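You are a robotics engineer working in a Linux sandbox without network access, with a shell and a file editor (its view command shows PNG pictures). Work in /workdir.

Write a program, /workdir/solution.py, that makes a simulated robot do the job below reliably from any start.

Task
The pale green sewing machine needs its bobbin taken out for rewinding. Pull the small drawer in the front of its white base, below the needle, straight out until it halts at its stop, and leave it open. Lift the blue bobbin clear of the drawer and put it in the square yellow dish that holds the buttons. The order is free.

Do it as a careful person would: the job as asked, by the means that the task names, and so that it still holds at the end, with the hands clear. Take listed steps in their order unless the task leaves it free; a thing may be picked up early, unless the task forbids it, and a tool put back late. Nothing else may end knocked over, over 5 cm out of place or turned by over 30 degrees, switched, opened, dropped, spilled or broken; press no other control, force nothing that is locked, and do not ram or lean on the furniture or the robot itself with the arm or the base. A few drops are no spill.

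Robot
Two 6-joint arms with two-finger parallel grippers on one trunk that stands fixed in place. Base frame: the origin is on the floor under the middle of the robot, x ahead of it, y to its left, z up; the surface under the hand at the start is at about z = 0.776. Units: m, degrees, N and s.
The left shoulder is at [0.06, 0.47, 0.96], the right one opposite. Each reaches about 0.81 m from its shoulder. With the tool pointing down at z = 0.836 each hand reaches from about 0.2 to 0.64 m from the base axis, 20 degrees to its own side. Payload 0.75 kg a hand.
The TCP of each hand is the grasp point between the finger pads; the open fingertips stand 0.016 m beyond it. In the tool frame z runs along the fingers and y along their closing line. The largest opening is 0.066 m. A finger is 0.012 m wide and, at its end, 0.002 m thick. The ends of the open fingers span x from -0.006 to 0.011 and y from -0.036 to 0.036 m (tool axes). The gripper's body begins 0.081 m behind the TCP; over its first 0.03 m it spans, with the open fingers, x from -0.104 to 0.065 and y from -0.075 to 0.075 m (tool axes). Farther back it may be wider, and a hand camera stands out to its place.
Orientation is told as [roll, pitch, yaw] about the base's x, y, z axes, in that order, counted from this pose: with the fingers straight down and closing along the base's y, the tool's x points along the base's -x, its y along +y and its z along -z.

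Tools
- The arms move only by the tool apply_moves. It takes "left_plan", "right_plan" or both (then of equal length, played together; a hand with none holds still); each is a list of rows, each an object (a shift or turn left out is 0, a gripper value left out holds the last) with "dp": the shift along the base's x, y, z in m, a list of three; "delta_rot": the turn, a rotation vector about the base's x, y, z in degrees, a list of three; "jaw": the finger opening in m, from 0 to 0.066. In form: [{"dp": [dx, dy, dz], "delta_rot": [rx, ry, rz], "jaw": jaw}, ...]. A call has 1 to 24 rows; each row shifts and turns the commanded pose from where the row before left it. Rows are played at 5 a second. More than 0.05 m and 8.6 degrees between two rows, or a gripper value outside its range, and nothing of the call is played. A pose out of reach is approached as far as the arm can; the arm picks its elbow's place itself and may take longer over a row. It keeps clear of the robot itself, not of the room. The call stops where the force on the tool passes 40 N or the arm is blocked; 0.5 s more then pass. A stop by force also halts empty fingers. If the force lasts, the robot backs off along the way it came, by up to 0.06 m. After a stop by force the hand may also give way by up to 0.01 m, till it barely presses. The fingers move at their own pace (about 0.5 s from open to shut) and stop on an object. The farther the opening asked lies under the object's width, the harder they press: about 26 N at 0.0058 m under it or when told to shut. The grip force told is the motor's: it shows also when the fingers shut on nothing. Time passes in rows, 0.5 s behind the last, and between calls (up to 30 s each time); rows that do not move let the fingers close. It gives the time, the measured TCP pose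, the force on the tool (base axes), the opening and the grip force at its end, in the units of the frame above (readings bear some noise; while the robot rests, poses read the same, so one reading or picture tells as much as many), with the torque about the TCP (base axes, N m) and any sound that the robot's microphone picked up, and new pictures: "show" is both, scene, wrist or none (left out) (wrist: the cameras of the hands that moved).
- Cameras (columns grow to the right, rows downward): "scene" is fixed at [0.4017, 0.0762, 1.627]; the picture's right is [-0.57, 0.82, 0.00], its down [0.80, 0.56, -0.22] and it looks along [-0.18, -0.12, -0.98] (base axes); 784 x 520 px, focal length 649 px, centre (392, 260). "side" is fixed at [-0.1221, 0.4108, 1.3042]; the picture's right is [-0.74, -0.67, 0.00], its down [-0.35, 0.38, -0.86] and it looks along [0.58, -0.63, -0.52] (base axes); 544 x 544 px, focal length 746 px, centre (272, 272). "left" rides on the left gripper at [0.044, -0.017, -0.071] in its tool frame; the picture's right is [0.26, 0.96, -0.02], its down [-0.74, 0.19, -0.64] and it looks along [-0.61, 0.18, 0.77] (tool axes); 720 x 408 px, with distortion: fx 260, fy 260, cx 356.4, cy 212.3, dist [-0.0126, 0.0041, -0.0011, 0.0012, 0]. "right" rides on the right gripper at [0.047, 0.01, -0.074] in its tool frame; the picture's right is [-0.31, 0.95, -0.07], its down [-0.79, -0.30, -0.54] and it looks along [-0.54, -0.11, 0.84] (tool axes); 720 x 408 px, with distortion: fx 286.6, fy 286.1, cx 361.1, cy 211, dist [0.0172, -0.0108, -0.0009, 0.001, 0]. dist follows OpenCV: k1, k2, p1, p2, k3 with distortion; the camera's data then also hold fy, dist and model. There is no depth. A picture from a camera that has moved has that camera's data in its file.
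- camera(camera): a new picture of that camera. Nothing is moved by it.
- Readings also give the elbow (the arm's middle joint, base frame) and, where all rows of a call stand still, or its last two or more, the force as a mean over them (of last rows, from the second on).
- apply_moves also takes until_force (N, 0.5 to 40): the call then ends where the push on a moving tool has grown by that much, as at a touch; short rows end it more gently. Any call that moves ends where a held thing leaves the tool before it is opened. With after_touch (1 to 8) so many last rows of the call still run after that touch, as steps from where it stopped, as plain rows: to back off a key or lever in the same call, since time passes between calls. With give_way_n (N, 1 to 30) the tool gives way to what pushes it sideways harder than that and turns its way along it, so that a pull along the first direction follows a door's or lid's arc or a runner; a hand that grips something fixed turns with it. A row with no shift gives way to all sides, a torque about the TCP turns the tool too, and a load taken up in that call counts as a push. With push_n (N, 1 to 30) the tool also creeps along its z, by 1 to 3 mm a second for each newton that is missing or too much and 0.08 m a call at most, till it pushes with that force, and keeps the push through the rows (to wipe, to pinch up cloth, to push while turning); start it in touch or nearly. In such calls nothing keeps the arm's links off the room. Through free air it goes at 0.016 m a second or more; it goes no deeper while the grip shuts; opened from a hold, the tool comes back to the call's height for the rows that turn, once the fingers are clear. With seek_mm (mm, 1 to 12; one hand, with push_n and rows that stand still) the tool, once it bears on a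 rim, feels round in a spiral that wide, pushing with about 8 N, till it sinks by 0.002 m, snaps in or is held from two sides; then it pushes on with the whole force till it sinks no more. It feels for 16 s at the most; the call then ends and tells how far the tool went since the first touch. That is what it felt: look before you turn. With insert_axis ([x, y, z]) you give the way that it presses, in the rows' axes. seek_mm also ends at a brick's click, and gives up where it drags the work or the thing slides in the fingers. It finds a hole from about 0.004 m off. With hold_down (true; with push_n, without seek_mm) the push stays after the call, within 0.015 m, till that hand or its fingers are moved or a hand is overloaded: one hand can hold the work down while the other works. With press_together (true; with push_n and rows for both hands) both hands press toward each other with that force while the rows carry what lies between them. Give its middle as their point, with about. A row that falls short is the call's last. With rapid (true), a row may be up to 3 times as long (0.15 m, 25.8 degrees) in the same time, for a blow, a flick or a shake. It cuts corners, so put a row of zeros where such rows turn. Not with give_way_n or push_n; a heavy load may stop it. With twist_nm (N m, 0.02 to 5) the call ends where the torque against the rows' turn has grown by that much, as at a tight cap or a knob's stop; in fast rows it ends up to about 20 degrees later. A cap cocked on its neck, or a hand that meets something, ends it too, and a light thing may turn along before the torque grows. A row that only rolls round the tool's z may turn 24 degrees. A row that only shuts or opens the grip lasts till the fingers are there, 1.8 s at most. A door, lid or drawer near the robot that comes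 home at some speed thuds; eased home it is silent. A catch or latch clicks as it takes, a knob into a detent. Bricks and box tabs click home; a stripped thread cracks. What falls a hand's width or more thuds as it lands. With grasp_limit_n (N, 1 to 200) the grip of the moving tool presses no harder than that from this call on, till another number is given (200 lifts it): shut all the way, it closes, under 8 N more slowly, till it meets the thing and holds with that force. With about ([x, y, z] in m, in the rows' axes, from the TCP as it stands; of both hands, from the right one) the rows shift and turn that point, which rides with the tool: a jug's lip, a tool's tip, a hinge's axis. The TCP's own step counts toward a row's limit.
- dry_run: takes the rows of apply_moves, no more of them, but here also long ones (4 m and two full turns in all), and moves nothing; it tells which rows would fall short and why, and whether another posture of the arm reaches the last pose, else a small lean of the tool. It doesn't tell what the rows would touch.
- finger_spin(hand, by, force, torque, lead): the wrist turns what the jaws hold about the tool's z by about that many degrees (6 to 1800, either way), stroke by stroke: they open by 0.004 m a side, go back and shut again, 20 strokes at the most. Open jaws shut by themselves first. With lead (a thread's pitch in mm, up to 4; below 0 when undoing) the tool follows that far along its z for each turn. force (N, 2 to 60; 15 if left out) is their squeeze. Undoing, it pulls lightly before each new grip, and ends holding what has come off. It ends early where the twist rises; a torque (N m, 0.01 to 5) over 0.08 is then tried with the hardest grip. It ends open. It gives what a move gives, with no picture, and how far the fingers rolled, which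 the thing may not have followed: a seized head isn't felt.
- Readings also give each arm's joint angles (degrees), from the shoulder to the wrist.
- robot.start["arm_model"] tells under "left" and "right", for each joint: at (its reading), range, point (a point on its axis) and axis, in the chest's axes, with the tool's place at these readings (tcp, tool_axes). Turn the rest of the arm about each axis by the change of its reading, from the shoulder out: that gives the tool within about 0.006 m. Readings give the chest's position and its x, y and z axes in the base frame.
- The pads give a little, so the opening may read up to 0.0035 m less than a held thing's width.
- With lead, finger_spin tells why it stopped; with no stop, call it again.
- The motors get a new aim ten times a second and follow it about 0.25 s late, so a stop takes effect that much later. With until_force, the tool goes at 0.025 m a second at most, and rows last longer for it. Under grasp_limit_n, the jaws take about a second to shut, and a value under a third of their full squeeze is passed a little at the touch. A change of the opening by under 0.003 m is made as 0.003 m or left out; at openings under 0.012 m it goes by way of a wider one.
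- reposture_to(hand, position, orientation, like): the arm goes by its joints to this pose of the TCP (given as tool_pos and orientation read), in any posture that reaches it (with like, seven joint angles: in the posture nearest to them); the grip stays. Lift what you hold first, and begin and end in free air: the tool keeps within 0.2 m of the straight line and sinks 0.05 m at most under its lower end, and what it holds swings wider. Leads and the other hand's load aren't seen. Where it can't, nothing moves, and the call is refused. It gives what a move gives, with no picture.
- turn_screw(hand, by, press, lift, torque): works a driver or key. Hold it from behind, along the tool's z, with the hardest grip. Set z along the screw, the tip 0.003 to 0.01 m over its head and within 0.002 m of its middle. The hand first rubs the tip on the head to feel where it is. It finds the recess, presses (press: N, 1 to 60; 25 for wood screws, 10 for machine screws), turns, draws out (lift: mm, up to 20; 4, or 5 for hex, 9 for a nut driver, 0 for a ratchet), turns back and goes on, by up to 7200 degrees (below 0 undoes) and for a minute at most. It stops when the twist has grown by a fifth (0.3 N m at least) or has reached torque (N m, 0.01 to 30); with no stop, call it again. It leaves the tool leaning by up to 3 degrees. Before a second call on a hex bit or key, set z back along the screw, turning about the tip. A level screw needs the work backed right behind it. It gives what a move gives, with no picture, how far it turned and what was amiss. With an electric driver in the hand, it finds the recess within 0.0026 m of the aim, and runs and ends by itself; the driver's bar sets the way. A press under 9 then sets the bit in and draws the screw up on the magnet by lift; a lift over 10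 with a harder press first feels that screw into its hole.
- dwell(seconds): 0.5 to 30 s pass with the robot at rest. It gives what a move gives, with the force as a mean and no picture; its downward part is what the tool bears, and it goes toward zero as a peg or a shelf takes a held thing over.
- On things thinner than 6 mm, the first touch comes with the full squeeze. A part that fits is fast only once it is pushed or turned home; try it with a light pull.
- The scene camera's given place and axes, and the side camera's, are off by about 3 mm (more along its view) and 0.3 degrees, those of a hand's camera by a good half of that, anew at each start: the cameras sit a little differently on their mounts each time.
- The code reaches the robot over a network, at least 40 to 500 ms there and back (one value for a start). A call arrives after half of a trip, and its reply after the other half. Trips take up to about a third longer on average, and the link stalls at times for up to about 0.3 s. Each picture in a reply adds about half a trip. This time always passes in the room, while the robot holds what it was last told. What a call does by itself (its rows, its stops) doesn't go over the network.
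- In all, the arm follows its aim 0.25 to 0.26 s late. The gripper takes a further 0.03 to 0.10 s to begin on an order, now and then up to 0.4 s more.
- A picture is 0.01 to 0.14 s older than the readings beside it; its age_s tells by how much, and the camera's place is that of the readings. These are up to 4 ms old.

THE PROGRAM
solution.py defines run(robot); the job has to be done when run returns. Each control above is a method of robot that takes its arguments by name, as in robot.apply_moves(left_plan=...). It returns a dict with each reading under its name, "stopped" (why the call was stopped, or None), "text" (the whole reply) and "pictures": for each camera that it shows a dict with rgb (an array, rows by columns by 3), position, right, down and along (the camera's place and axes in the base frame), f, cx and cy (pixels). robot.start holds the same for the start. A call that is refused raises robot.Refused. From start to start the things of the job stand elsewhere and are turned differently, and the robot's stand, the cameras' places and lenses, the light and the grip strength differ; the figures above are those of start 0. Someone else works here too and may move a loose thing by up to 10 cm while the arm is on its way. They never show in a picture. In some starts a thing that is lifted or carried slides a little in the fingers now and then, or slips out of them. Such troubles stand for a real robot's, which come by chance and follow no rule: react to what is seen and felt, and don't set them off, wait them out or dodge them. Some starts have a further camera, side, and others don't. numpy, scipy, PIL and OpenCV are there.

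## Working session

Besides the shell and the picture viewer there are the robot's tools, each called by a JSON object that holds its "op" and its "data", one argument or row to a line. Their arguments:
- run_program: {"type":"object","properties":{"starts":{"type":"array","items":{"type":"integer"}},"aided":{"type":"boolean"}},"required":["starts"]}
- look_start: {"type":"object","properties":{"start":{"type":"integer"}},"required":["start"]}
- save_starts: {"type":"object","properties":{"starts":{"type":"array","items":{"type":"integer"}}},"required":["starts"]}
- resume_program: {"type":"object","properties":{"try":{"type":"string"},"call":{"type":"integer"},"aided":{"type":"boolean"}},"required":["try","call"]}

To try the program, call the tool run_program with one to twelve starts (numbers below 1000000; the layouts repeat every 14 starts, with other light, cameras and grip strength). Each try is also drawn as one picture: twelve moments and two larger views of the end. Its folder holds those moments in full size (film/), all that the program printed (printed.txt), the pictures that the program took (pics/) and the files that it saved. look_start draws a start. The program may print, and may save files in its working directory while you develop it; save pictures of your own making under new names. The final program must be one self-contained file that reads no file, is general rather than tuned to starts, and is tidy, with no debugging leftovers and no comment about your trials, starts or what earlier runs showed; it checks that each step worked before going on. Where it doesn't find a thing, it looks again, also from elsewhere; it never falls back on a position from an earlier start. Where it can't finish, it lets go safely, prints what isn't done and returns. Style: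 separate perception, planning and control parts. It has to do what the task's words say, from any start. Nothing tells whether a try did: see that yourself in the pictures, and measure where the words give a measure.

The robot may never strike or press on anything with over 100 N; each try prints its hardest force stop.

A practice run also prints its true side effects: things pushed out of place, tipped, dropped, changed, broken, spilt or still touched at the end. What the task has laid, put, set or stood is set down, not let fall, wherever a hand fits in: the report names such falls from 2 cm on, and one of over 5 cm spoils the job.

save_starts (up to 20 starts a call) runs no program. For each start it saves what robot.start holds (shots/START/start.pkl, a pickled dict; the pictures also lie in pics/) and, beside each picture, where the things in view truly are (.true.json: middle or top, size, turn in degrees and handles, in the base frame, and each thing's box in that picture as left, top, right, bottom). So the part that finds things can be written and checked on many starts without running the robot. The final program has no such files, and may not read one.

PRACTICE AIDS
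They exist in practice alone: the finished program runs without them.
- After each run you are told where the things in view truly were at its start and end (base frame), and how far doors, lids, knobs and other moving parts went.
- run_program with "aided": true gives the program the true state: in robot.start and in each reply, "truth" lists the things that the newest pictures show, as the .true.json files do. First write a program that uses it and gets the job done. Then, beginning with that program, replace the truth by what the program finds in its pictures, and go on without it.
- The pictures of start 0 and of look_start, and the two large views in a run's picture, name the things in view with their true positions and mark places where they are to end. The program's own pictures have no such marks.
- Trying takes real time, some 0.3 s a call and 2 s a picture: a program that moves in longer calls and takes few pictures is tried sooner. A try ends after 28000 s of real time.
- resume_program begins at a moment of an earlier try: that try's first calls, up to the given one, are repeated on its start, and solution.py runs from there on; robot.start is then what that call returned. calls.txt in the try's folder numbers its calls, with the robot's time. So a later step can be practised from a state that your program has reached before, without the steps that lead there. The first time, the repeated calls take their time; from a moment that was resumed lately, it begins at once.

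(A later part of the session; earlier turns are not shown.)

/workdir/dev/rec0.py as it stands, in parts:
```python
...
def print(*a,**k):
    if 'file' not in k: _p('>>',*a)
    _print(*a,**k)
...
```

{"op": "run_program", "data": {
  "starts": [413,414,415,416,417,418,419],
  "aided": false
}}

```text
start 413: the program ran to its end; ended at 308 s after 135 calls; force stops 0; side effects: none; picture: runs/032_start413/film.png
truly, at the start (base frame, m): sewing machine bobbin drawer middle [0.496, 0.08, 0.8], slid to 0.0 (shut 0.0, open 0.055); button saucer top [0.41, -0.177, 0.784], turned 6.0 degrees; sewing button middle [0.384, -0.155, 0.786], turned 6.0 degrees; sewing machine needle bar middle [0.567, 0.085, 0.897], slid to -0.0 (shut 0.0, open 0.012); sewing button middle [0.388, -0.202, 0.786], turned 6.0 degrees; sewing machine start button middle [0.531, -0.163, 0.88], slid to -0.0 (shut 0.0, open 0.003); button saucer middle [0.41, -0.177, 0.791], turned 6.0 degrees; sewing machine presser foot middle [0.585, 0.129, 0.897], slid to 0.0 (shut 0.0, open 0.012); sewing button middle [0.431, -0.153, 0.786], turned 6.0 degrees; sewing machine bobbin winder middle [0.602, -0.173, 1.058], slid to 0.0 (shut 0.0, open 0.02); sewing machine power switch middle [0.528, -0.218, 0.877], turned to -0.0 degrees (shut 0.0, open 36.0); sewing button middle [0.436, -0.199, 0.786], turned 6.0 degrees; denim patch middle [0.446, 0.315, 0.782], its own corners [[0.529, 0.257, 0.783], [0.503, 0.392, 0.782], [0.368, 0.371, 0.782], [0.393, 0.236, 0.783]], 100% lying open; sewing machine middle [0.581, -0.039, 0.922], turned -86.0 degrees; sewing machine hand wheel middle [0.601, -0.257, 0.99], turned to 0.0 degrees (shut 0.0, open 360.0); thread spool middle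 [0.448, -0.359, 0.804], turned 94.0 degrees
truly, at the end (base frame, m): sewing machine bobbin drawer middle [0.441, 0.076, 0.8], slid to 0.0548 (shut 0.0, open 0.055); fitted bobbin middle [0.411, -0.182, 0.79], turned -120.0 degrees; button saucer top [0.409, -0.181, 0.784], turned 6.0 degrees; thread spool middle [0.448, -0.359, 0.804], turned 94.0 degrees; denim patch middle [0.446, 0.315, 0.782], its own corners [[0.529, 0.257, 0.783], [0.503, 0.392, 0.782], [0.368, 0.371, 0.782], [0.393, 0.236, 0.783]], 100% lying open; empty bobbin middle [0.472, -0.418, 0.786], turned 94.0 degrees; handkerchief middle [0.463, 0.526, 0.781], its own corners [[0.562, 0.423, 0.782], [0.568, 0.62, 0.781], [0.369, 0.626, 0.783], [0.364, 0.429, 0.783]], 100% lying open; sewing button middle [0.389, -0.203, 0.786], turned 6.0 degrees; sewing machine power switch middle [0.528, -0.218, 0.877], turned to -0.0 degrees (shut 0.0, open 36.0); sewing button middle [0.435, -0.202, 0.786], turned 6.0 degrees; button saucer middle [0.409, -0.181, 0.791], turned 6.0 degrees; sewing button middle [0.385, -0.156, 0.786], turned 6.0 degrees; sewing machine presser foot middle [0.585, 0.129, 0.897], slid to 0.0 (shut 0.0, open 0.012); sewing machine start button middle [0.531, -0.163, 0.88], slid to -0.0 (shut 0.0, open 0.003); sewing button middle [0.431, -0.155, 0.786], turned 6.0 degrees; sewing machine bobbin winder middle [0.602, -0.173, 1.058], slid to 0.0 (shut 0.0, open 0.02)
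truly, parts that move: sewing machine bobbin drawer slides from 0 (shut) to 55 (open) mm: 0 at the start, 0 to 55 on the way, 54.8 at the end; sewing machine needle bar slides from 0 (shut) to 12 (open) mm: -0 at the start, -0 to -0 on the way, -0 at the end; sewing machine start button slides from 0 (shut) to 3 (open) mm: -0 at the start, -0 to -0 on the way, -0 at the end; sewing machine presser foot slides from 0 (shut) to 12 (open) mm: 0 at the start, 0 to 0 on the way, 0 at the end; sewing machine bobbin winder slides from 0 (shut) to 20 (open) mm: 0 at the start, 0 to 0 on the way, 0 at the end; sewing machine power switch turns from 0 (shut) to 36 (open) degrees: -0 at the start, -0 to -0 on the way, -0 at the end; sewing machine hand wheel turns from 0 (shut) to 360 (open) degrees: 0 at the start, 0 to 0 on the way, -0 at the end
Done: the drawer is open to its stop and the bobbin lies in the dish.

start 414: the program ran to its end; ended at 180 s after 77 calls; force stops 0; side effects: none; picture: runs/032_start414/film.png
truly, at the start (base frame, m): sewing machine bobbin drawer middle [0.507, 0.084, 0.792], slid to 0.0 (shut 0.0, open 0.055); button saucer top [0.43, -0.138, 0.776], turned -176.0 degrees; denim patch middle [0.458, 0.318, 0.774], its own corners [[0.54, 0.26, 0.775], [0.514, 0.396, 0.774], [0.379, 0.374, 0.774], [0.404, 0.24, 0.775]], 100% lying open; sewing machine presser foot middle [0.596, 0.132, 0.889], slid to 0.0 (shut 0.0, open 0.012); sewing machine needle bar middle [0.578, 0.088, 0.889], slid to -0.0 (shut 0.0, open 0.012); sewing button middle [0.404, -0.114, 0.778], turned -176.0 degrees; sewing button middle [0.408, -0.163, 0.778], turned -176.0 degrees; sewing machine start button middle [0.543, -0.159, 0.872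], slid to -0.0 (shut 0.0, open 0.003); button saucer middle [0.43, -0.138, 0.782], turned -176.0 degrees; sewing machine power switch middle [0.54, -0.215, 0.869], turned to -0.0 degrees (shut 0.0, open 36.0); sewing machine bobbin winder middle [0.614, -0.169, 1.049], slid to 0.0 (shut 0.0, open 0.02); sewing button middle [0.454, -0.113, 0.778], turned -176.0 degrees; sewing button middle [0.456, -0.162, 0.778], turned -176.0 degrees; sewing machine hand wheel middle [0.613, -0.253, 0.982], turned to 0.0 degrees (shut 0.0, open 360.0); sewing machine middle [0.592, -0.035, 0.914], turned -86.0 degrees; thread spool middle [0.46, -0.356, 0.793], turned 94.0 degrees
truly, at the end (base frame, m): sewing machine bobbin drawer middle [0.452, 0.08, 0.792], slid to 0.055 (shut 0.0, open 0.055); fitted bobbin middle [0.432, -0.137, 0.782], turned 34.0 degrees; button saucer top [0.431, -0.139, 0.776], turned -176.0 degrees; thread spool middle [0.46, -0.356, 0.793], turned 94.0 degrees; denim patch middle [0.458, 0.318, 0.774], its own corners [[0.54, 0.26, 0.775], [0.514, 0.396, 0.774], [0.379, 0.374, 0.774], [0.404, 0.24, 0.775]], 100% lying open; empty bobbin middle [0.484, -0.414, 0.778], turned 94.0 degrees; handkerchief middle [0.474, 0.53, 0.773], its own corners [[0.573, 0.426, 0.774], [0.579, 0.624, 0.773], [0.38, 0.63, 0.774], [0.375, 0.433, 0.775]], 100% lying open; sewing machine hand wheel middle [0.613, -0.253, 0.982], turned to 0.0 degrees (shut 0.0, open 360.0); sewing machine power switch middle [0.54, -0.215, 0.869], turned to -0.0 degrees (shut 0.0, open 36.0); sewing button middle [0.408, -0.164, 0.778], turned -176.0 degrees; sewing machine presser foot middle [0.596, 0.132, 0.889], slid to 0.0 (shut 0.0, open 0.012); sewing machine start button middle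 [0.543, -0.159, 0.872], slid to -0.0 (shut 0.0, open 0.003); sewing button middle [0.457, -0.163, 0.778], turned -176.0 degrees; sewing machine bobbin winder middle [0.614, -0.169, 1.049], slid to 0.0 (shut 0.0, open 0.02); button saucer middle [0.431, -0.139, 0.782], turned -176.0 degrees; sewing button middle [0.405, -0.115, 0.778], turned -176.0 degrees
truly, parts that move: sewing machine bobbin drawer slides from 0 (shut) to 55 (open) mm: 0 at the start, 0 to 55 on the way, 55 at the end; sewing machine presser foot slides from 0 (shut) to 12 (open) mm: 0 at the start, 0 to 0 on the way, 0 at the end; sewing machine needle bar slides from 0 (shut) to 12 (open) mm: -0 at the start, -0 to -0 on the way, -0 at the end; sewing machine start button slides from 0 (shut) to 3 (open) mm: -0 at the start, -0 to -0 on the way, -0 at the end; sewing machine power switch turns from 0 (shut) to 36 (open) degrees: -0 at the start, -0 to -0 on the way, -0 at the end; sewing machine bobbin winder slides from 0 (shut) to 20 (open) mm: 0 at the start, 0 to 0 on the way, 0 at the end; sewing machine hand wheel turns from 0 (shut) to 360 (open) degrees: 0 at the start, 0 to 0 on the way, 0 at the end; water distiller start button slides from 0 (shut) to 3 (open) mm: -0 at the start, -0 to -0 on the way, -0 at the end
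Done: the drawer is open to its stop and the bobbin lies in the dish.

start 415: the program ran to its end; ended at 159 s after 70 calls; force stops 0; side effects: none; picture: runs/032_start415/film.png
truly, at the start (base frame, m): sewing machine bobbin drawer middle [0.484, 0.081, 0.792], slid to 0.0 (shut 0.0, open 0.055); fitted bobbin middle [0.486, 0.08, 0.793], turned -83.0 degrees; button saucer top [0.38, -0.114, 0.776], turned -105.0 degrees; sewing button middle [0.363, -0.081, 0.778], turned -105.0 degrees; sewing machine presser foot middle [0.572, 0.131, 0.889], slid to 0.0 (shut 0.0, open 0.012); sewing button middle [0.347, -0.131, 0.778], turned -105.0 degrees; button saucer middle [0.38, -0.114, 0.782], turned -105.0 degrees; sewing button middle [0.413, -0.096, 0.778], turned -105.0 degrees; sewing button middle [0.397, -0.145, 0.778], turned -105.0 degrees; sewing machine needle bar middle [0.555, 0.087, 0.89], slid to -0.0 (shut 0.0, open 0.012); sewing machine start button middle [0.524, -0.161, 0.873], slid to -0.0 (shut 0.0, open 0.003); denim patch middle [0.43, 0.314, 0.774], its own corners [[0.513, 0.258, 0.775], [0.485, 0.393, 0.774], [0.35, 0.369, 0.774], [0.378, 0.235, 0.775]], 100% lying open; sewing machine power switch middle [0.521, -0.217, 0.869], turned to -0.0 degrees (shut 0.0, open 36.0); sewing machine middle [0.571, -0.036, 0.915], turned -85.0 degrees; sewing machine bobbin winder middle [0.595, -0.17, 1.05], slid to 0.0 (shut 0.0, open 0.02); sewing machine hand wheel middle [0.596, -0.254, 0.983], turned to 0.0 degrees (shut 0.0, open 360.0)
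truly, at the end (base frame, m): sewing machine bobbin drawer middle [0.429, 0.076, 0.792], slid to 0.055 (shut 0.0, open 0.055); fitted bobbin middle [0.381, -0.114, 0.782], turned -145.0 degrees; button saucer top [0.38, -0.115, 0.776], turned -105.0 degrees; denim patch middle [0.43, 0.314, 0.774], its own corners [[0.513, 0.258, 0.775], [0.485, 0.393, 0.774], [0.35, 0.369, 0.774], [0.378, 0.235, 0.775]], 100% lying open; thread spool middle [0.444, -0.359, 0.787], turned 95.0 degrees; empty bobbin middle [0.47, -0.417, 0.778], turned 95.0 degrees; sewing machine hand wheel middle [0.596, -0.254, 0.983], turned to -0.0 degrees (shut 0.0, open 360.0); sewing machine power switch middle [0.521, -0.217, 0.869], turned to -0.0 degrees (shut 0.0, open 36.0); sewing machine presser foot middle [0.572, 0.131, 0.889], slid to 0.0 (shut 0.0, open 0.012); sewing machine start button middle [0.524, -0.161, 0.873], slid to -0.0 (shut 0.0, open 0.003); sewing machine needle bar middle [0.555, 0.087, 0.89], slid to -0.0 (shut 0.0, open 0.012); sewing machine bobbin winder middle [0.595, -0.17, 1.05], slid to 0.0 (shut 0.0, open 0.02); sewing button middle [0.397, -0.146, 0.778], turned -105.0 degrees; sewing button middle [0.347, -0.132, 0.778], turned -105.0 degrees; water distiller start button middle [0.508, -0.78, 0.876], slid to -0.0 (shut 0.0, open 0.003); button saucer middle [0.38, -0.115, 0.782], turned -105.0 degrees
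truly, parts that move: sewing machine bobbin drawer slides from 0 (shut) to 55 (open) mm: 0 at the start, 0 to 55 on the way, 55 at the end; sewing machine presser foot slides from 0 (shut) to 12 (open) mm: 0 at the start, 0 to 0 on the way, 0 at the end; sewing machine needle bar slides from 0 (shut) to 12 (open) mm: -0 at the start, -0 to -0 on the way, -0 at the end; sewing machine start button slides from 0 (shut) to 3 (open) mm: -0 at the start, -0 to -0 on the way, -0 at the end; sewing machine power switch turns from 0 (shut) to 36 (open) degrees: -0 at the start, -0 to -0 on the way, -0 at the end; sewing machine bobbin winder slides from 0 (shut) to 20 (open) mm: 0 at the start, 0 to 0 on the way, 0 at the end; sewing machine hand wheel turns from 0 (shut) to 360 (open) degrees: 0 at the start, 0 to 0 on the way, -0 at the end; water distiller start button slides from 0 (shut) to 3 (open) mm: -0 at the start, -0 to -0 on the way, -0 at the end
Done: the drawer is open to its stop and the bobbin lies in the dish.

start 416: the program ran to its end; ended at 309 s after 122 calls; force stops 0; side effects: none; picture: runs/032_start416/film.png
truly, at the start (base frame, m): sewing machine bobbin drawer middle [0.533, 0.014, 0.798], slid to 0.0 (shut 0.0, open 0.055); button saucer top [0.418, -0.226, 0.782], turned -119.0 degrees; sewing machine bobbin winder middle [0.624, -0.246, 1.056], slid to 0.0 (shut 0.0, open 0.02); sewing machine start button middle [0.553, -0.231, 0.878], slid to -0.0 (shut 0.0, open 0.003); sewing machine power switch middle [0.546, -0.286, 0.875], turned to -0.0 degrees (shut 0.0, open 36.0); sewing button middle [0.382, -0.235, 0.784], turned -119.0 degrees; sewing button middle [0.409, -0.191, 0.784], turned -119.0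 degrees; button saucer middle [0.418, -0.226, 0.788], turned -119.0 degrees; sewing button middle [0.427, -0.26, 0.784], turned -119.0 degrees; sewing machine hand wheel middle [0.617, -0.33, 0.988], turned to 0.0 degrees (shut 0.0, open 360.0); sewing button middle [0.454, -0.217, 0.784], turned -119.0 degrees; sewing machine middle [0.611, -0.111, 0.92], turned -90.0 degrees; handkerchief middle [0.529, 0.461, 0.779], its own corners [[0.622, 0.351, 0.781], [0.64, 0.548, 0.779], [0.442, 0.566, 0.781], [0.424, 0.37, 0.781]], 100% lying open; thread spool middle [0.458, -0.422, 0.799], turned 90.0 degrees; sewing machine needle bar middle [0.605, 0.014, 0.895], slid to -0.0 (shut 0.0, open 0.012); empty bobbin middle [0.478, -0.482, 0.784], turned 90.0 degrees
truly, at the end (base frame, m): sewing machine bobbin drawer middle [0.478, 0.013, 0.798], slid to 0.055 (shut 0.0, open 0.055); fitted bobbin middle [0.402, -0.217, 0.788], turned 92.0 degrees; button saucer top [0.419, -0.225, 0.782], turned -119.0 degrees; thread spool middle [0.458, -0.422, 0.799], turned 90.0 degrees; empty bobbin middle [0.478, -0.482, 0.784], turned 90.0 degrees; denim patch middle [0.499, 0.25, 0.78], its own corners [[0.578, 0.187, 0.781], [0.561, 0.324, 0.78], [0.424, 0.312, 0.78], [0.441, 0.176, 0.781]], 100% lying open; sewing machine hand wheel middle [0.617, -0.33, 0.988], turned to 0.0 degrees (shut 0.0, open 360.0); sewing machine power switch middle [0.546, -0.286, 0.875], turned to -0.0 degrees (shut 0.0, open 36.0); handkerchief middle [0.529, 0.461, 0.779], its own corners [[0.622, 0.351, 0.781], [0.64, 0.548, 0.779], [0.442, 0.566, 0.781], [0.424, 0.37, 0.781]], 100% lying open; sewing button middle [0.428, -0.259, 0.784], turned -119.0 degrees; sewing button middle [0.384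, -0.234, 0.784], turned -119.0 degrees; button saucer middle [0.419, -0.225, 0.788], turned -119.0 degrees; sewing machine start button middle [0.553, -0.231, 0.878], slid to -0.0 (shut 0.0, open 0.003); sewing machine bobbin winder middle [0.624, -0.246, 1.056], slid to 0.0 (shut 0.0, open 0.02); sewing button middle [0.456, -0.215, 0.784], turned -119.0 degrees; sewing machine presser foot middle [0.625, 0.056, 0.895], slid to 0.0 (shut 0.0, open 0.012)
truly, parts that move: sewing machine bobbin drawer slides from 0 (shut) to 55 (open) mm: 0 at the start, 0 to 55 on the way, 55 at the end; sewing machine bobbin winder slides from 0 (shut) to 20 (open) mm: 0 at the start, 0 to 0 on the way, 0 at the end; sewing machine start button slides from 0 (shut) to 3 (open) mm: -0 at the start, -0 to -0 on the way, -0 at the end; sewing machine power switch turns from 0 (shut) to 36 (open) degrees: -0 at the start, -0 to -0 on the way, -0 at the end; sewing machine hand wheel turns from 0 (shut) to 360 (open) degrees: 0 at the start, 0 to 0 on the way, 0 at the end; sewing machine needle bar slides from 0 (shut) to 12 (open) mm: -0 at the start, -0 to -0 on the way, -0 at the end; water distiller start button slides from 0 (shut) to 3 (open) mm: -0 at the start, -0 to -0 on the way, -0 at the end; sewing machine presser foot slides from 0 (shut) to 12 (open) mm: 0 at the start, 0 to 0 on the way, 0 at the end
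Setback: the fingers missed the bobbin
Done: the drawer is open to its stop and the bobbin lies in the dish.

start 417: the program ran to its end; ended at 202 s after 74 calls; force stops 0; side effects: none; picture: runs/032_start417/film.png
truly, at the start (base frame, m): sewing machine bobbin drawer middle [0.462, 0.1, 0.803], slid to 0.0 (shut 0.0, open 0.055); button saucer top [0.345, -0.064, 0.786], turned 111.0 degrees; sewing machine start button middle [0.486, -0.145, 0.883], slid to -0.0 (shut 0.0, open 0.003); sewing machine power switch middle [0.48, -0.2, 0.88], turned to -0.0 degrees (shut 0.0, open 36.0); sewing button middle [0.329, -0.097, 0.789], turned 111.0 degrees; button saucer middle [0.345, -0.064, 0.793], turned 111.0 degrees; sewing button middle [0.377, -0.08, 0.789], turned 111.0 degrees; sewing button middle [0.313, -0.049, 0.789], turned 111.0 degrees; sewing button middle [0.361, -0.031, 0.789], turned 111.0 degrees; sewing machine bobbin winder middle [0.557, -0.158, 1.061], slid to 0.0 (shut 0.0, open 0.02); sewing machine presser foot middle [0.553, 0.144, 0.9], slid to 0.0 (shut 0.0, open 0.012); sewing machine middle [0.541, -0.023, 0.925], turned -89.0 degrees; denim patch middle [0.423, 0.336, 0.785], its own corners [[0.503, 0.274, 0.786], [0.483, 0.411, 0.785], [0.347, 0.396, 0.785], [0.366, 0.26, 0.786]], 100% lying open; sewing machine hand wheel middle [0.552, -0.242, 0.993], turned to 0.0 degrees (shut 0.0, open 360.0); thread spool middle [0.394, -0.337, 0.797], turned 91.0 degrees; handkerchief middle [0.449, 0.547, 0.784], its own corners [[0.544, 0.439, 0.786], [0.558, 0.636, 0.784], [0.36, 0.651, 0.786], [0.346, 0.454, 0.786]], 100% lying open
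truly, at the end (base frame, m): sewing machine bobbin drawer middle [0.407, 0.098, 0.803], slid to 0.0549 (shut 0.0, open 0.055); fitted bobbin middle [0.345, -0.069, 0.793], turned -170.0 degrees; button saucer top [0.345, -0.065, 0.786], turned 111.0 degrees; thread spool middle [0.394, -0.337, 0.797], turned 91.0 degrees; empty bobbin middle [0.416, -0.397, 0.789], turned 91.0 degrees; denim patch middle [0.423, 0.336, 0.785], its own corners [[0.503, 0.274, 0.786], [0.483, 0.411, 0.785], [0.347, 0.396, 0.785], [0.366, 0.26, 0.786]], 100% lying open; sewing machine hand wheel middle [0.552, -0.242, 0.993], turned to 0.0 degrees (shut 0.0, open 360.0); sewing machine power switch middle [0.48, -0.2, 0.88], turned to -0.0 degrees (shut 0.0, open 36.0); handkerchief middle [0.449, 0.547, 0.784], its own corners [[0.544, 0.439, 0.786], [0.558, 0.636, 0.784], [0.36, 0.651, 0.786], [0.346, 0.454, 0.786]], 100% lying open; sewing machine bobbin winder middle [0.557, -0.158, 1.061], slid to 0.0 (shut 0.0, open 0.02); sewing machine presser foot middle [0.553, 0.144, 0.9], slid to 0.0 (shut 0.0, open 0.012); sewing machine start button middle [0.486, -0.145, 0.883], slid to -0.0 (shut 0.0, open 0.003); water distiller start button middle [0.43, -0.761, 0.886], slid to -0.0 (shut 0.0, open 0.003); sewing machine needle bar middle [0.533, 0.101, 0.9], slid to -0.0 (shut 0.0, open 0.012); sewing button middle [0.33, -0.098, 0.789], turned 111.0 degrees; sewing button middle [0.378, -0.081, 0.789], turned 111.0 degrees
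truly, parts that move: sewing machine bobbin drawer slides from 0 (shut) to 55 (open) mm: 0 at the start, 0 to 55 on the way, 54.9 at the end; sewing machine start button slides from 0 (shut) to 3 (open) mm: -0 at the start, -0 to -0 on the way, -0 at the end; sewing machine power switch turns from 0 (shut) to 36 (open) degrees: -0 at the start, -0 to -0 on the way, -0 at the end; sewing machine bobbin winder slides from 0 (shut) to 20 (open) mm: 0 at the start, 0 to 0 on the way, 0 at the end; sewing machine presser foot slides from 0 (shut) to 12 (open) mm: 0 at the start, 0 to 0 on the way, 0 at the end; sewing machine hand wheel turns from 0 (shut) to 360 (open) degrees: 0 at the start, 0 to 0 on the way, 0 at the end; water distiller start button slides from 0 (shut) to 3 (open) mm: -0 at the start, -0 to -0 on the way, -0 at the end; sewing machine needle bar slides from 0 (shut) to 12 (open) mm: -0 at the start, -0 to -0 on the way, -0 at the end
Done: the drawer is open to its stop and the bobbin lies in the dish.

start 418: the program ran to its end; ended at 219 s after 85 calls; force stops 0; side effects: none; picture: runs/032_start418/film.png
truly, at the start (base frame, m): sewing machine bobbin drawer middle [0.512, -0.062, 0.798], slid to 0.0 (shut 0.0, open 0.055); button saucer top [0.409, -0.21, 0.781], turned 159.0 degrees; sewing machine start button middle [0.544, -0.306, 0.878], slid to -0.0 (shut 0.0, open 0.003); sewing machine power switch middle [0.539, -0.361, 0.874], turned to -0.0 degrees (shut 0.0, open 36.0); sewing machine bobbin winder middle [0.614, -0.317, 1.055], slid to 0.0 (shut 0.0, open 0.02); sewing button middle [0.376, -0.224, 0.783], turned 159.0 degrees; sewing button middle [0.423, -0.244, 0.783], turned 159.0 degrees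; sewing machine hand wheel middle [0.612, -0.402, 0.988], turned to 0.0 degrees (shut 0.0, open 360.0); button saucer middle [0.409, -0.21, 0.787], turned 159.0 degrees; sewing button middle [0.395, -0.176, 0.783], turned 159.0 degrees; sewing button middle [0.442, -0.197, 0.783], turned 159.0 degrees; sewing machine middle [0.595, -0.183, 0.92], turned -87.0 degrees; thread spool middle [0.457, -0.501, 0.791], turned 67.0 degrees; sewing machine needle bar middle [0.584, -0.059, 0.895], slid to -0.0 (shut 0.0, open 0.012); denim patch middle [0.467, 0.173, 0.779], its own corners [[0.549, 0.113, 0.781], [0.525, 0.249, 0.78], [0.39, 0.23, 0.78], [0.412, 0.095, 0.78]], 100% lying open; sewing machine presser foot middle [0.602, -0.016, 0.895], slid to 0.0 (shut 0.0, open 0.012)
truly, at the end (base frame, m): sewing machine bobbin drawer middle [0.458, -0.065, 0.798], slid to 0.055 (shut 0.0, open 0.055); fitted bobbin middle [0.409, -0.208, 0.787], turned 22.0 degrees; button saucer top [0.41, -0.21, 0.781], turned 159.0 degrees; thread spool middle [0.457, -0.501, 0.791], turned 67.0 degrees; denim patch middle [0.467, 0.173, 0.779], its own corners [[0.549, 0.113, 0.781], [0.525, 0.249, 0.78], [0.39, 0.23, 0.78], [0.412, 0.095, 0.78]], 100% lying open; empty bobbin middle [0.48, -0.56, 0.784], turned 93.0 degrees; handkerchief middle [0.487, 0.384, 0.778], its own corners [[0.585, 0.279, 0.78], [0.594, 0.476, 0.779], [0.396, 0.486, 0.78], [0.387, 0.289, 0.78]], 100% lying open; sewing machine hand wheel middle [0.612, -0.402, 0.988], turned to 0.0 degrees (shut 0.0, open 360.0); sewing machine power switch middle [0.539, -0.361, 0.874], turned to -0.0 degrees (shut 0.0, open 36.0); sewing machine start button middle [0.544, -0.306, 0.878], slid to -0.0 (shut 0.0, open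 0.003); sewing machine presser foot middle [0.602, -0.016, 0.895], slid to 0.0 (shut 0.0, open 0.012); water distiller start button middle [0.505, -0.924, 0.881], slid to -0.0 (shut 0.0, open 0.003); sewing machine bobbin winder middle [0.614, -0.317, 1.055], slid to 0.0 (shut 0.0, open 0.02); sewing machine needle bar middle [0.584, -0.059, 0.895], slid to -0.0 (shut 0.0, open 0.012)
truly, parts that move: sewing machine bobbin drawer slides from 0 (shut) to 55 (open) mm: 0 at the start, 0 to 55 on the way, 55 at the end; sewing machine start button slides from 0 (shut) to 3 (open) mm: -0 at the start, -0 to -0 on the way, -0 at the end; sewing machine power switch turns from 0 (shut) to 36 (open) degrees: -0 at the start, -0 to -0 on the way, -0 at the end; sewing machine bobbin winder slides from 0 (shut) to 20 (open) mm: 0 at the start, 0 to 0 on the way, 0 at the end; sewing machine hand wheel turns from 0 (shut) to 360 (open) degrees: 0 at the start, 0 to 0 on the way, 0 at the end; sewing machine needle bar slides from 0 (shut) to 12 (open) mm: -0 at the start, -0 to -0 on the way, -0 at the end; sewing machine presser foot slides from 0 (shut) to 12 (open) mm: 0 at the start, 0 to 0 on the way, 0 at the end; water distiller start button slides from 0 (shut) to 3 (open) mm: -0 at the start, -0 to -0 on the way, -0 at the end
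Done: the drawer is open to its stop and the bobbin lies in the dish.

start 419: the program ran to its end; ended at 213 s after 92 calls; force stops 0; side effects: none; picture: runs/032_start419/film.png
truly, at the start (base frame, m): sewing machine bobbin drawer middle [0.499, -0.026, 0.799], slid to 0.0 (shut 0.0, open 0.055); button saucer top [0.404, -0.208, 0.782], turned -50.0 degrees; sewing machine start button middle [0.545, -0.268, 0.879], slid to -0.0 (shut 0.0, open 0.003); sewing machine power switch middle [0.543, -0.323, 0.876], turned to -0.0 degrees (shut 0.0, open 36.0); sewing button middle [0.4, -0.245, 0.785], turned -50.0 degrees; sewing button middle [0.368, -0.203, 0.785], turned -50.0 degrees; button saucer middle [0.404, -0.208, 0.789], turned -50.0 degrees; sewing button middle [0.44, -0.212, 0.785], turned -50.0 degrees; sewing machine bobbin winder middle [0.616, -0.275, 1.057], slid to 0.0 (shut 0.0, open 0.02); sewing button middle [0.409, -0.171, 0.785], turned -50.0 degrees; sewing machine hand wheel middle [0.618, -0.359, 0.989], turned to 0.0 degrees (shut 0.0, open 360.0); sewing machine middle [0.589, -0.142, 0.921], turned -84.0 degrees; thread spool middle [0.469, -0.468, 0.802], turned 96.0 degrees; sewing machine presser foot middle [0.586, 0.025, 0.896], slid to 0.0 (shut 0.0, open 0.012); sewing machine needle bar middle [0.57, -0.019, 0.896], slid to -0.0 (shut 0.0, open 0.012); denim patch middle [0.44, 0.206, 0.781], its own corners [[0.525, 0.151, 0.782], [0.494, 0.285, 0.781], [0.359, 0.258, 0.781], [0.39, 0.125, 0.782]], 100% lying open
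truly, at the end (base frame, m): sewing machine bobbin drawer middle [0.445, -0.033, 0.799], slid to 0.0544 (shut 0.0, open 0.055); fitted bobbin middle [0.407, -0.207, 0.789], turned 85.0 degrees; button saucer top [0.406, -0.207, 0.782], turned -50.0 degrees; denim patch middle [0.44, 0.206, 0.781], its own corners [[0.525, 0.151, 0.782], [0.494, 0.285, 0.781], [0.359, 0.258, 0.781], [0.39, 0.125, 0.782]], 100% lying open; thread spool middle [0.469, -0.468, 0.802], turned 96.0 degrees; empty bobbin middle [0.496, -0.525, 0.785], turned 96.0 degrees; handkerchief middle [0.448, 0.418, 0.78], its own corners [[0.552, 0.318, 0.781], [0.549, 0.516, 0.78], [0.351, 0.514, 0.782], [0.353, 0.317, 0.782]], 100% lying open; sewing machine power switch middle [0.543, -0.323, 0.876], turned to -0.0 degrees (shut 0.0, open 36.0); sewing machine hand wheel middle [0.618, -0.359, 0.989], turned to -0.0 degrees (shut 0.0, open 360.0); sewing machine presser foot middle [0.586, 0.025, 0.896], slid to 0.0 (shut 0.0, open 0.012); sewing machine needle bar middle [0.57, -0.019, 0.896], slid to -0.0 (shut 0.0, open 0.012); sewing machine start button middle [0.545, -0.268, 0.879], slid to -0.0 (shut 0.0, open 0.003); sewing button middle [0.401, -0.244, 0.785], turned -50.0 degrees; sewing machine bobbin winder middle [0.616, -0.275, 1.057], slid to 0.0 (shut 0.0, open 0.02)
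truly, parts that move: sewing machine bobbin drawer slides from 0 (shut) to 55 (open) mm: 0 at the start, 0 to 55 on the way, 54.4 at the end; sewing machine start button slides from 0 (shut) to 3 (open) mm: -0 at the start, -0 to -0 on the way, -0 at the end; sewing machine power switch turns from 0 (shut) to 36 (open) degrees: -0 at the start, -0 to -0 on the way, -0 at the end; sewing machine bobbin winder slides from 0 (shut) to 20 (open) mm: 0 at the start, 0 to 0 on the way, 0 at the end; sewing machine hand wheel turns from 0 (shut) to 360 (open) degrees: 0 at the start, 0 to 0 on the way, -0 at the end; sewing machine presser foot slides from 0 (shut) to 12 (open) mm: 0 at the start, 0 to 0 on the way, 0 at the end; sewing machine needle bar slides from 0 (shut) to 12 (open) mm: -0 at the start, -0 to -0 on the way, -0 at the end
Done: the drawer is open to its stop and the bobbin lies in the dish.
```

View /workdir/runs/032_start416/film.png

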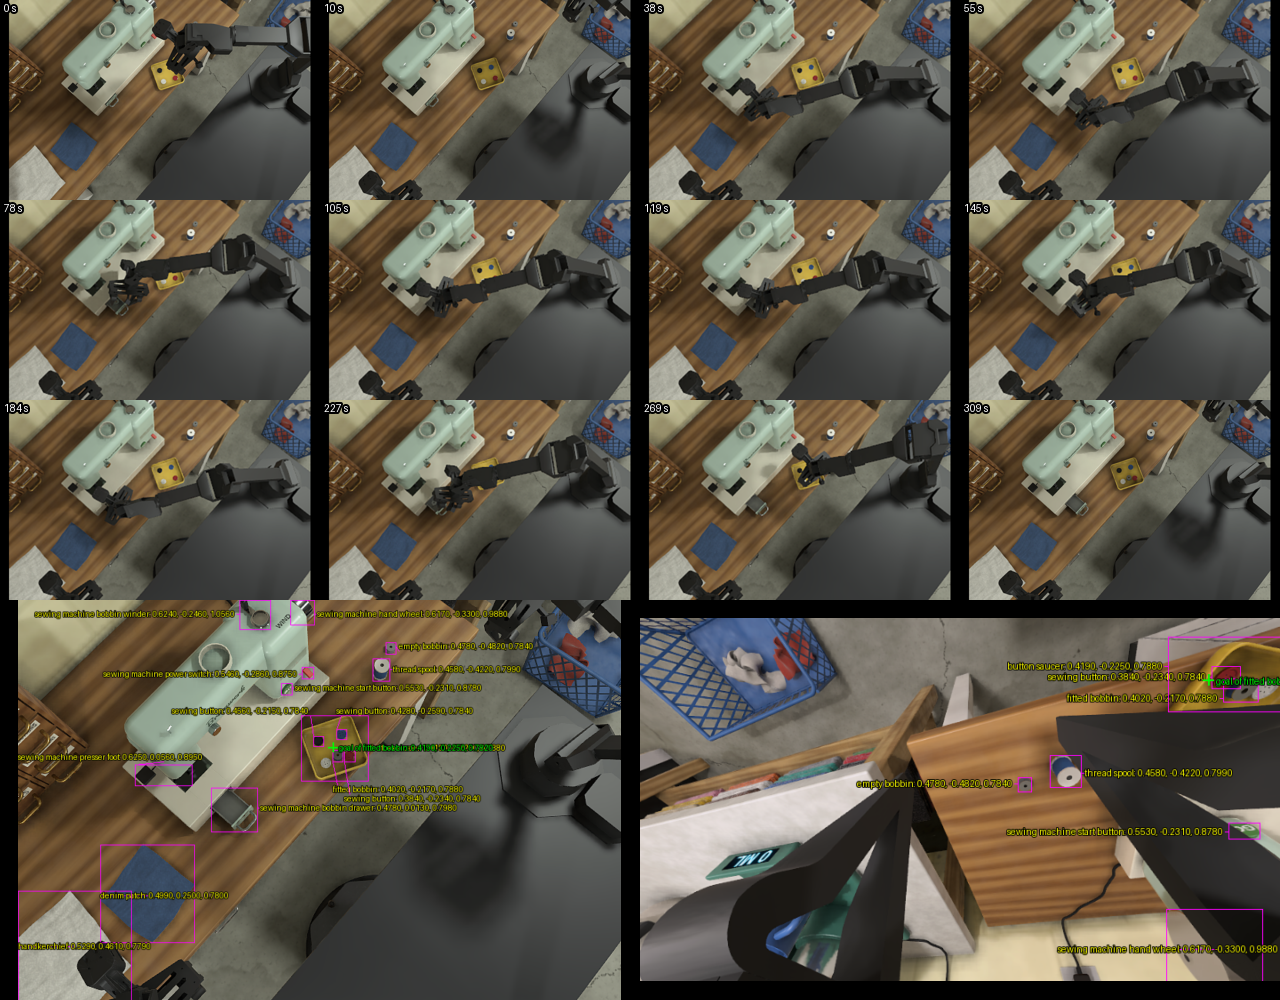

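View /workdir/runs/031_start412/film.png

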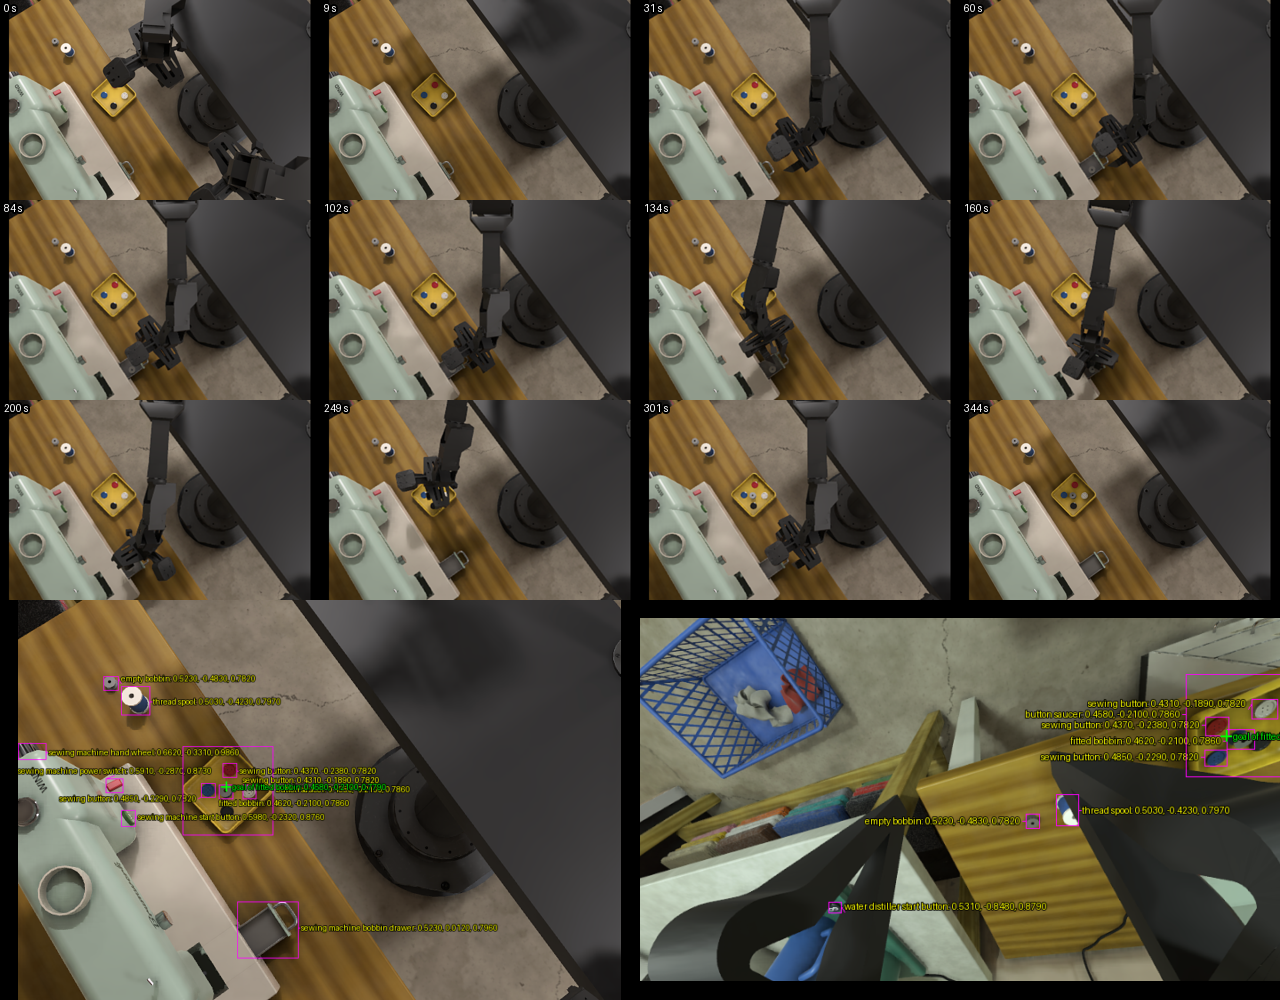

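```bash
cd /workdir && ls runs/032_start416; head -c 600 runs/032_start416/calls.txt; echo; echo ---; grep -il "thud\|left the tool\|stopped" runs/03[12]_start*/*.txt; echo "--- printed"; for d in runs/03[12]_start*; do echo "${d##*start}: $(grep -v '^Done' $d/printed.txt | tr '\n' ';')"; done; cmp solution.py dev/final_candidate2.py && echo "solution.py = tested build"
```

```text
calls.txt
film
film.png
pics
printed.txt
solution.py
1 2.4 s apply_moves
2 4.7 s reposture_to
3 6.5 s apply_moves
4 8.5 s reposture_to
5 8.6 s camera
6 8.8 s camera
7 9.8 s camera
8 10.0 s camera
9 21.3 s apply_moves
10 25.9 s apply_moves
11 26.0 s camera
12 30.9 s apply_moves
13 34.5 s apply_moves
14 34.6 s camera
15 37.8 s apply_moves
16 37.8 s camera
17 40.6 s apply_moves
18 42.6 s apply_moves
19 44.6 s apply_moves
20 46.2 s apply_moves
21 50.2 s apply_moves
22 51.4 s apply_moves
23 52.4 s apply_moves
24 53.4 s apply_moves
25 54.4 s apply_moves
26 55.4 s apply_moves
27 56.4 s apply_moves
28 57.4 s apply_moves
29 58.8 s apply_moves
30 60.2 s a
---
--- printed
406: Setback: the drawer has slid back from its stop;
407: 
408: 
409: Setback: the drawer has slid back from its stop;
410: 
411: Setback: the drawer has slid back from its stop;
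412: Setback: the drawer is short of its stop;Setback: the drawer has slid back from its stop;
413: 
414: 
415: 
416: Setback: the fingers missed the bobbin;
417: 
418: 
419: 
solution.py = tested build
```

```bash
cd /workdir && cmp solution.py dev/final_candidate2.py && echo same && python3 -c "import solution; print(callable(solution.run))" && grep -nE "open\(|pickle|imread|imwrite|truth" solution.py | head
```

```text
same
True
```

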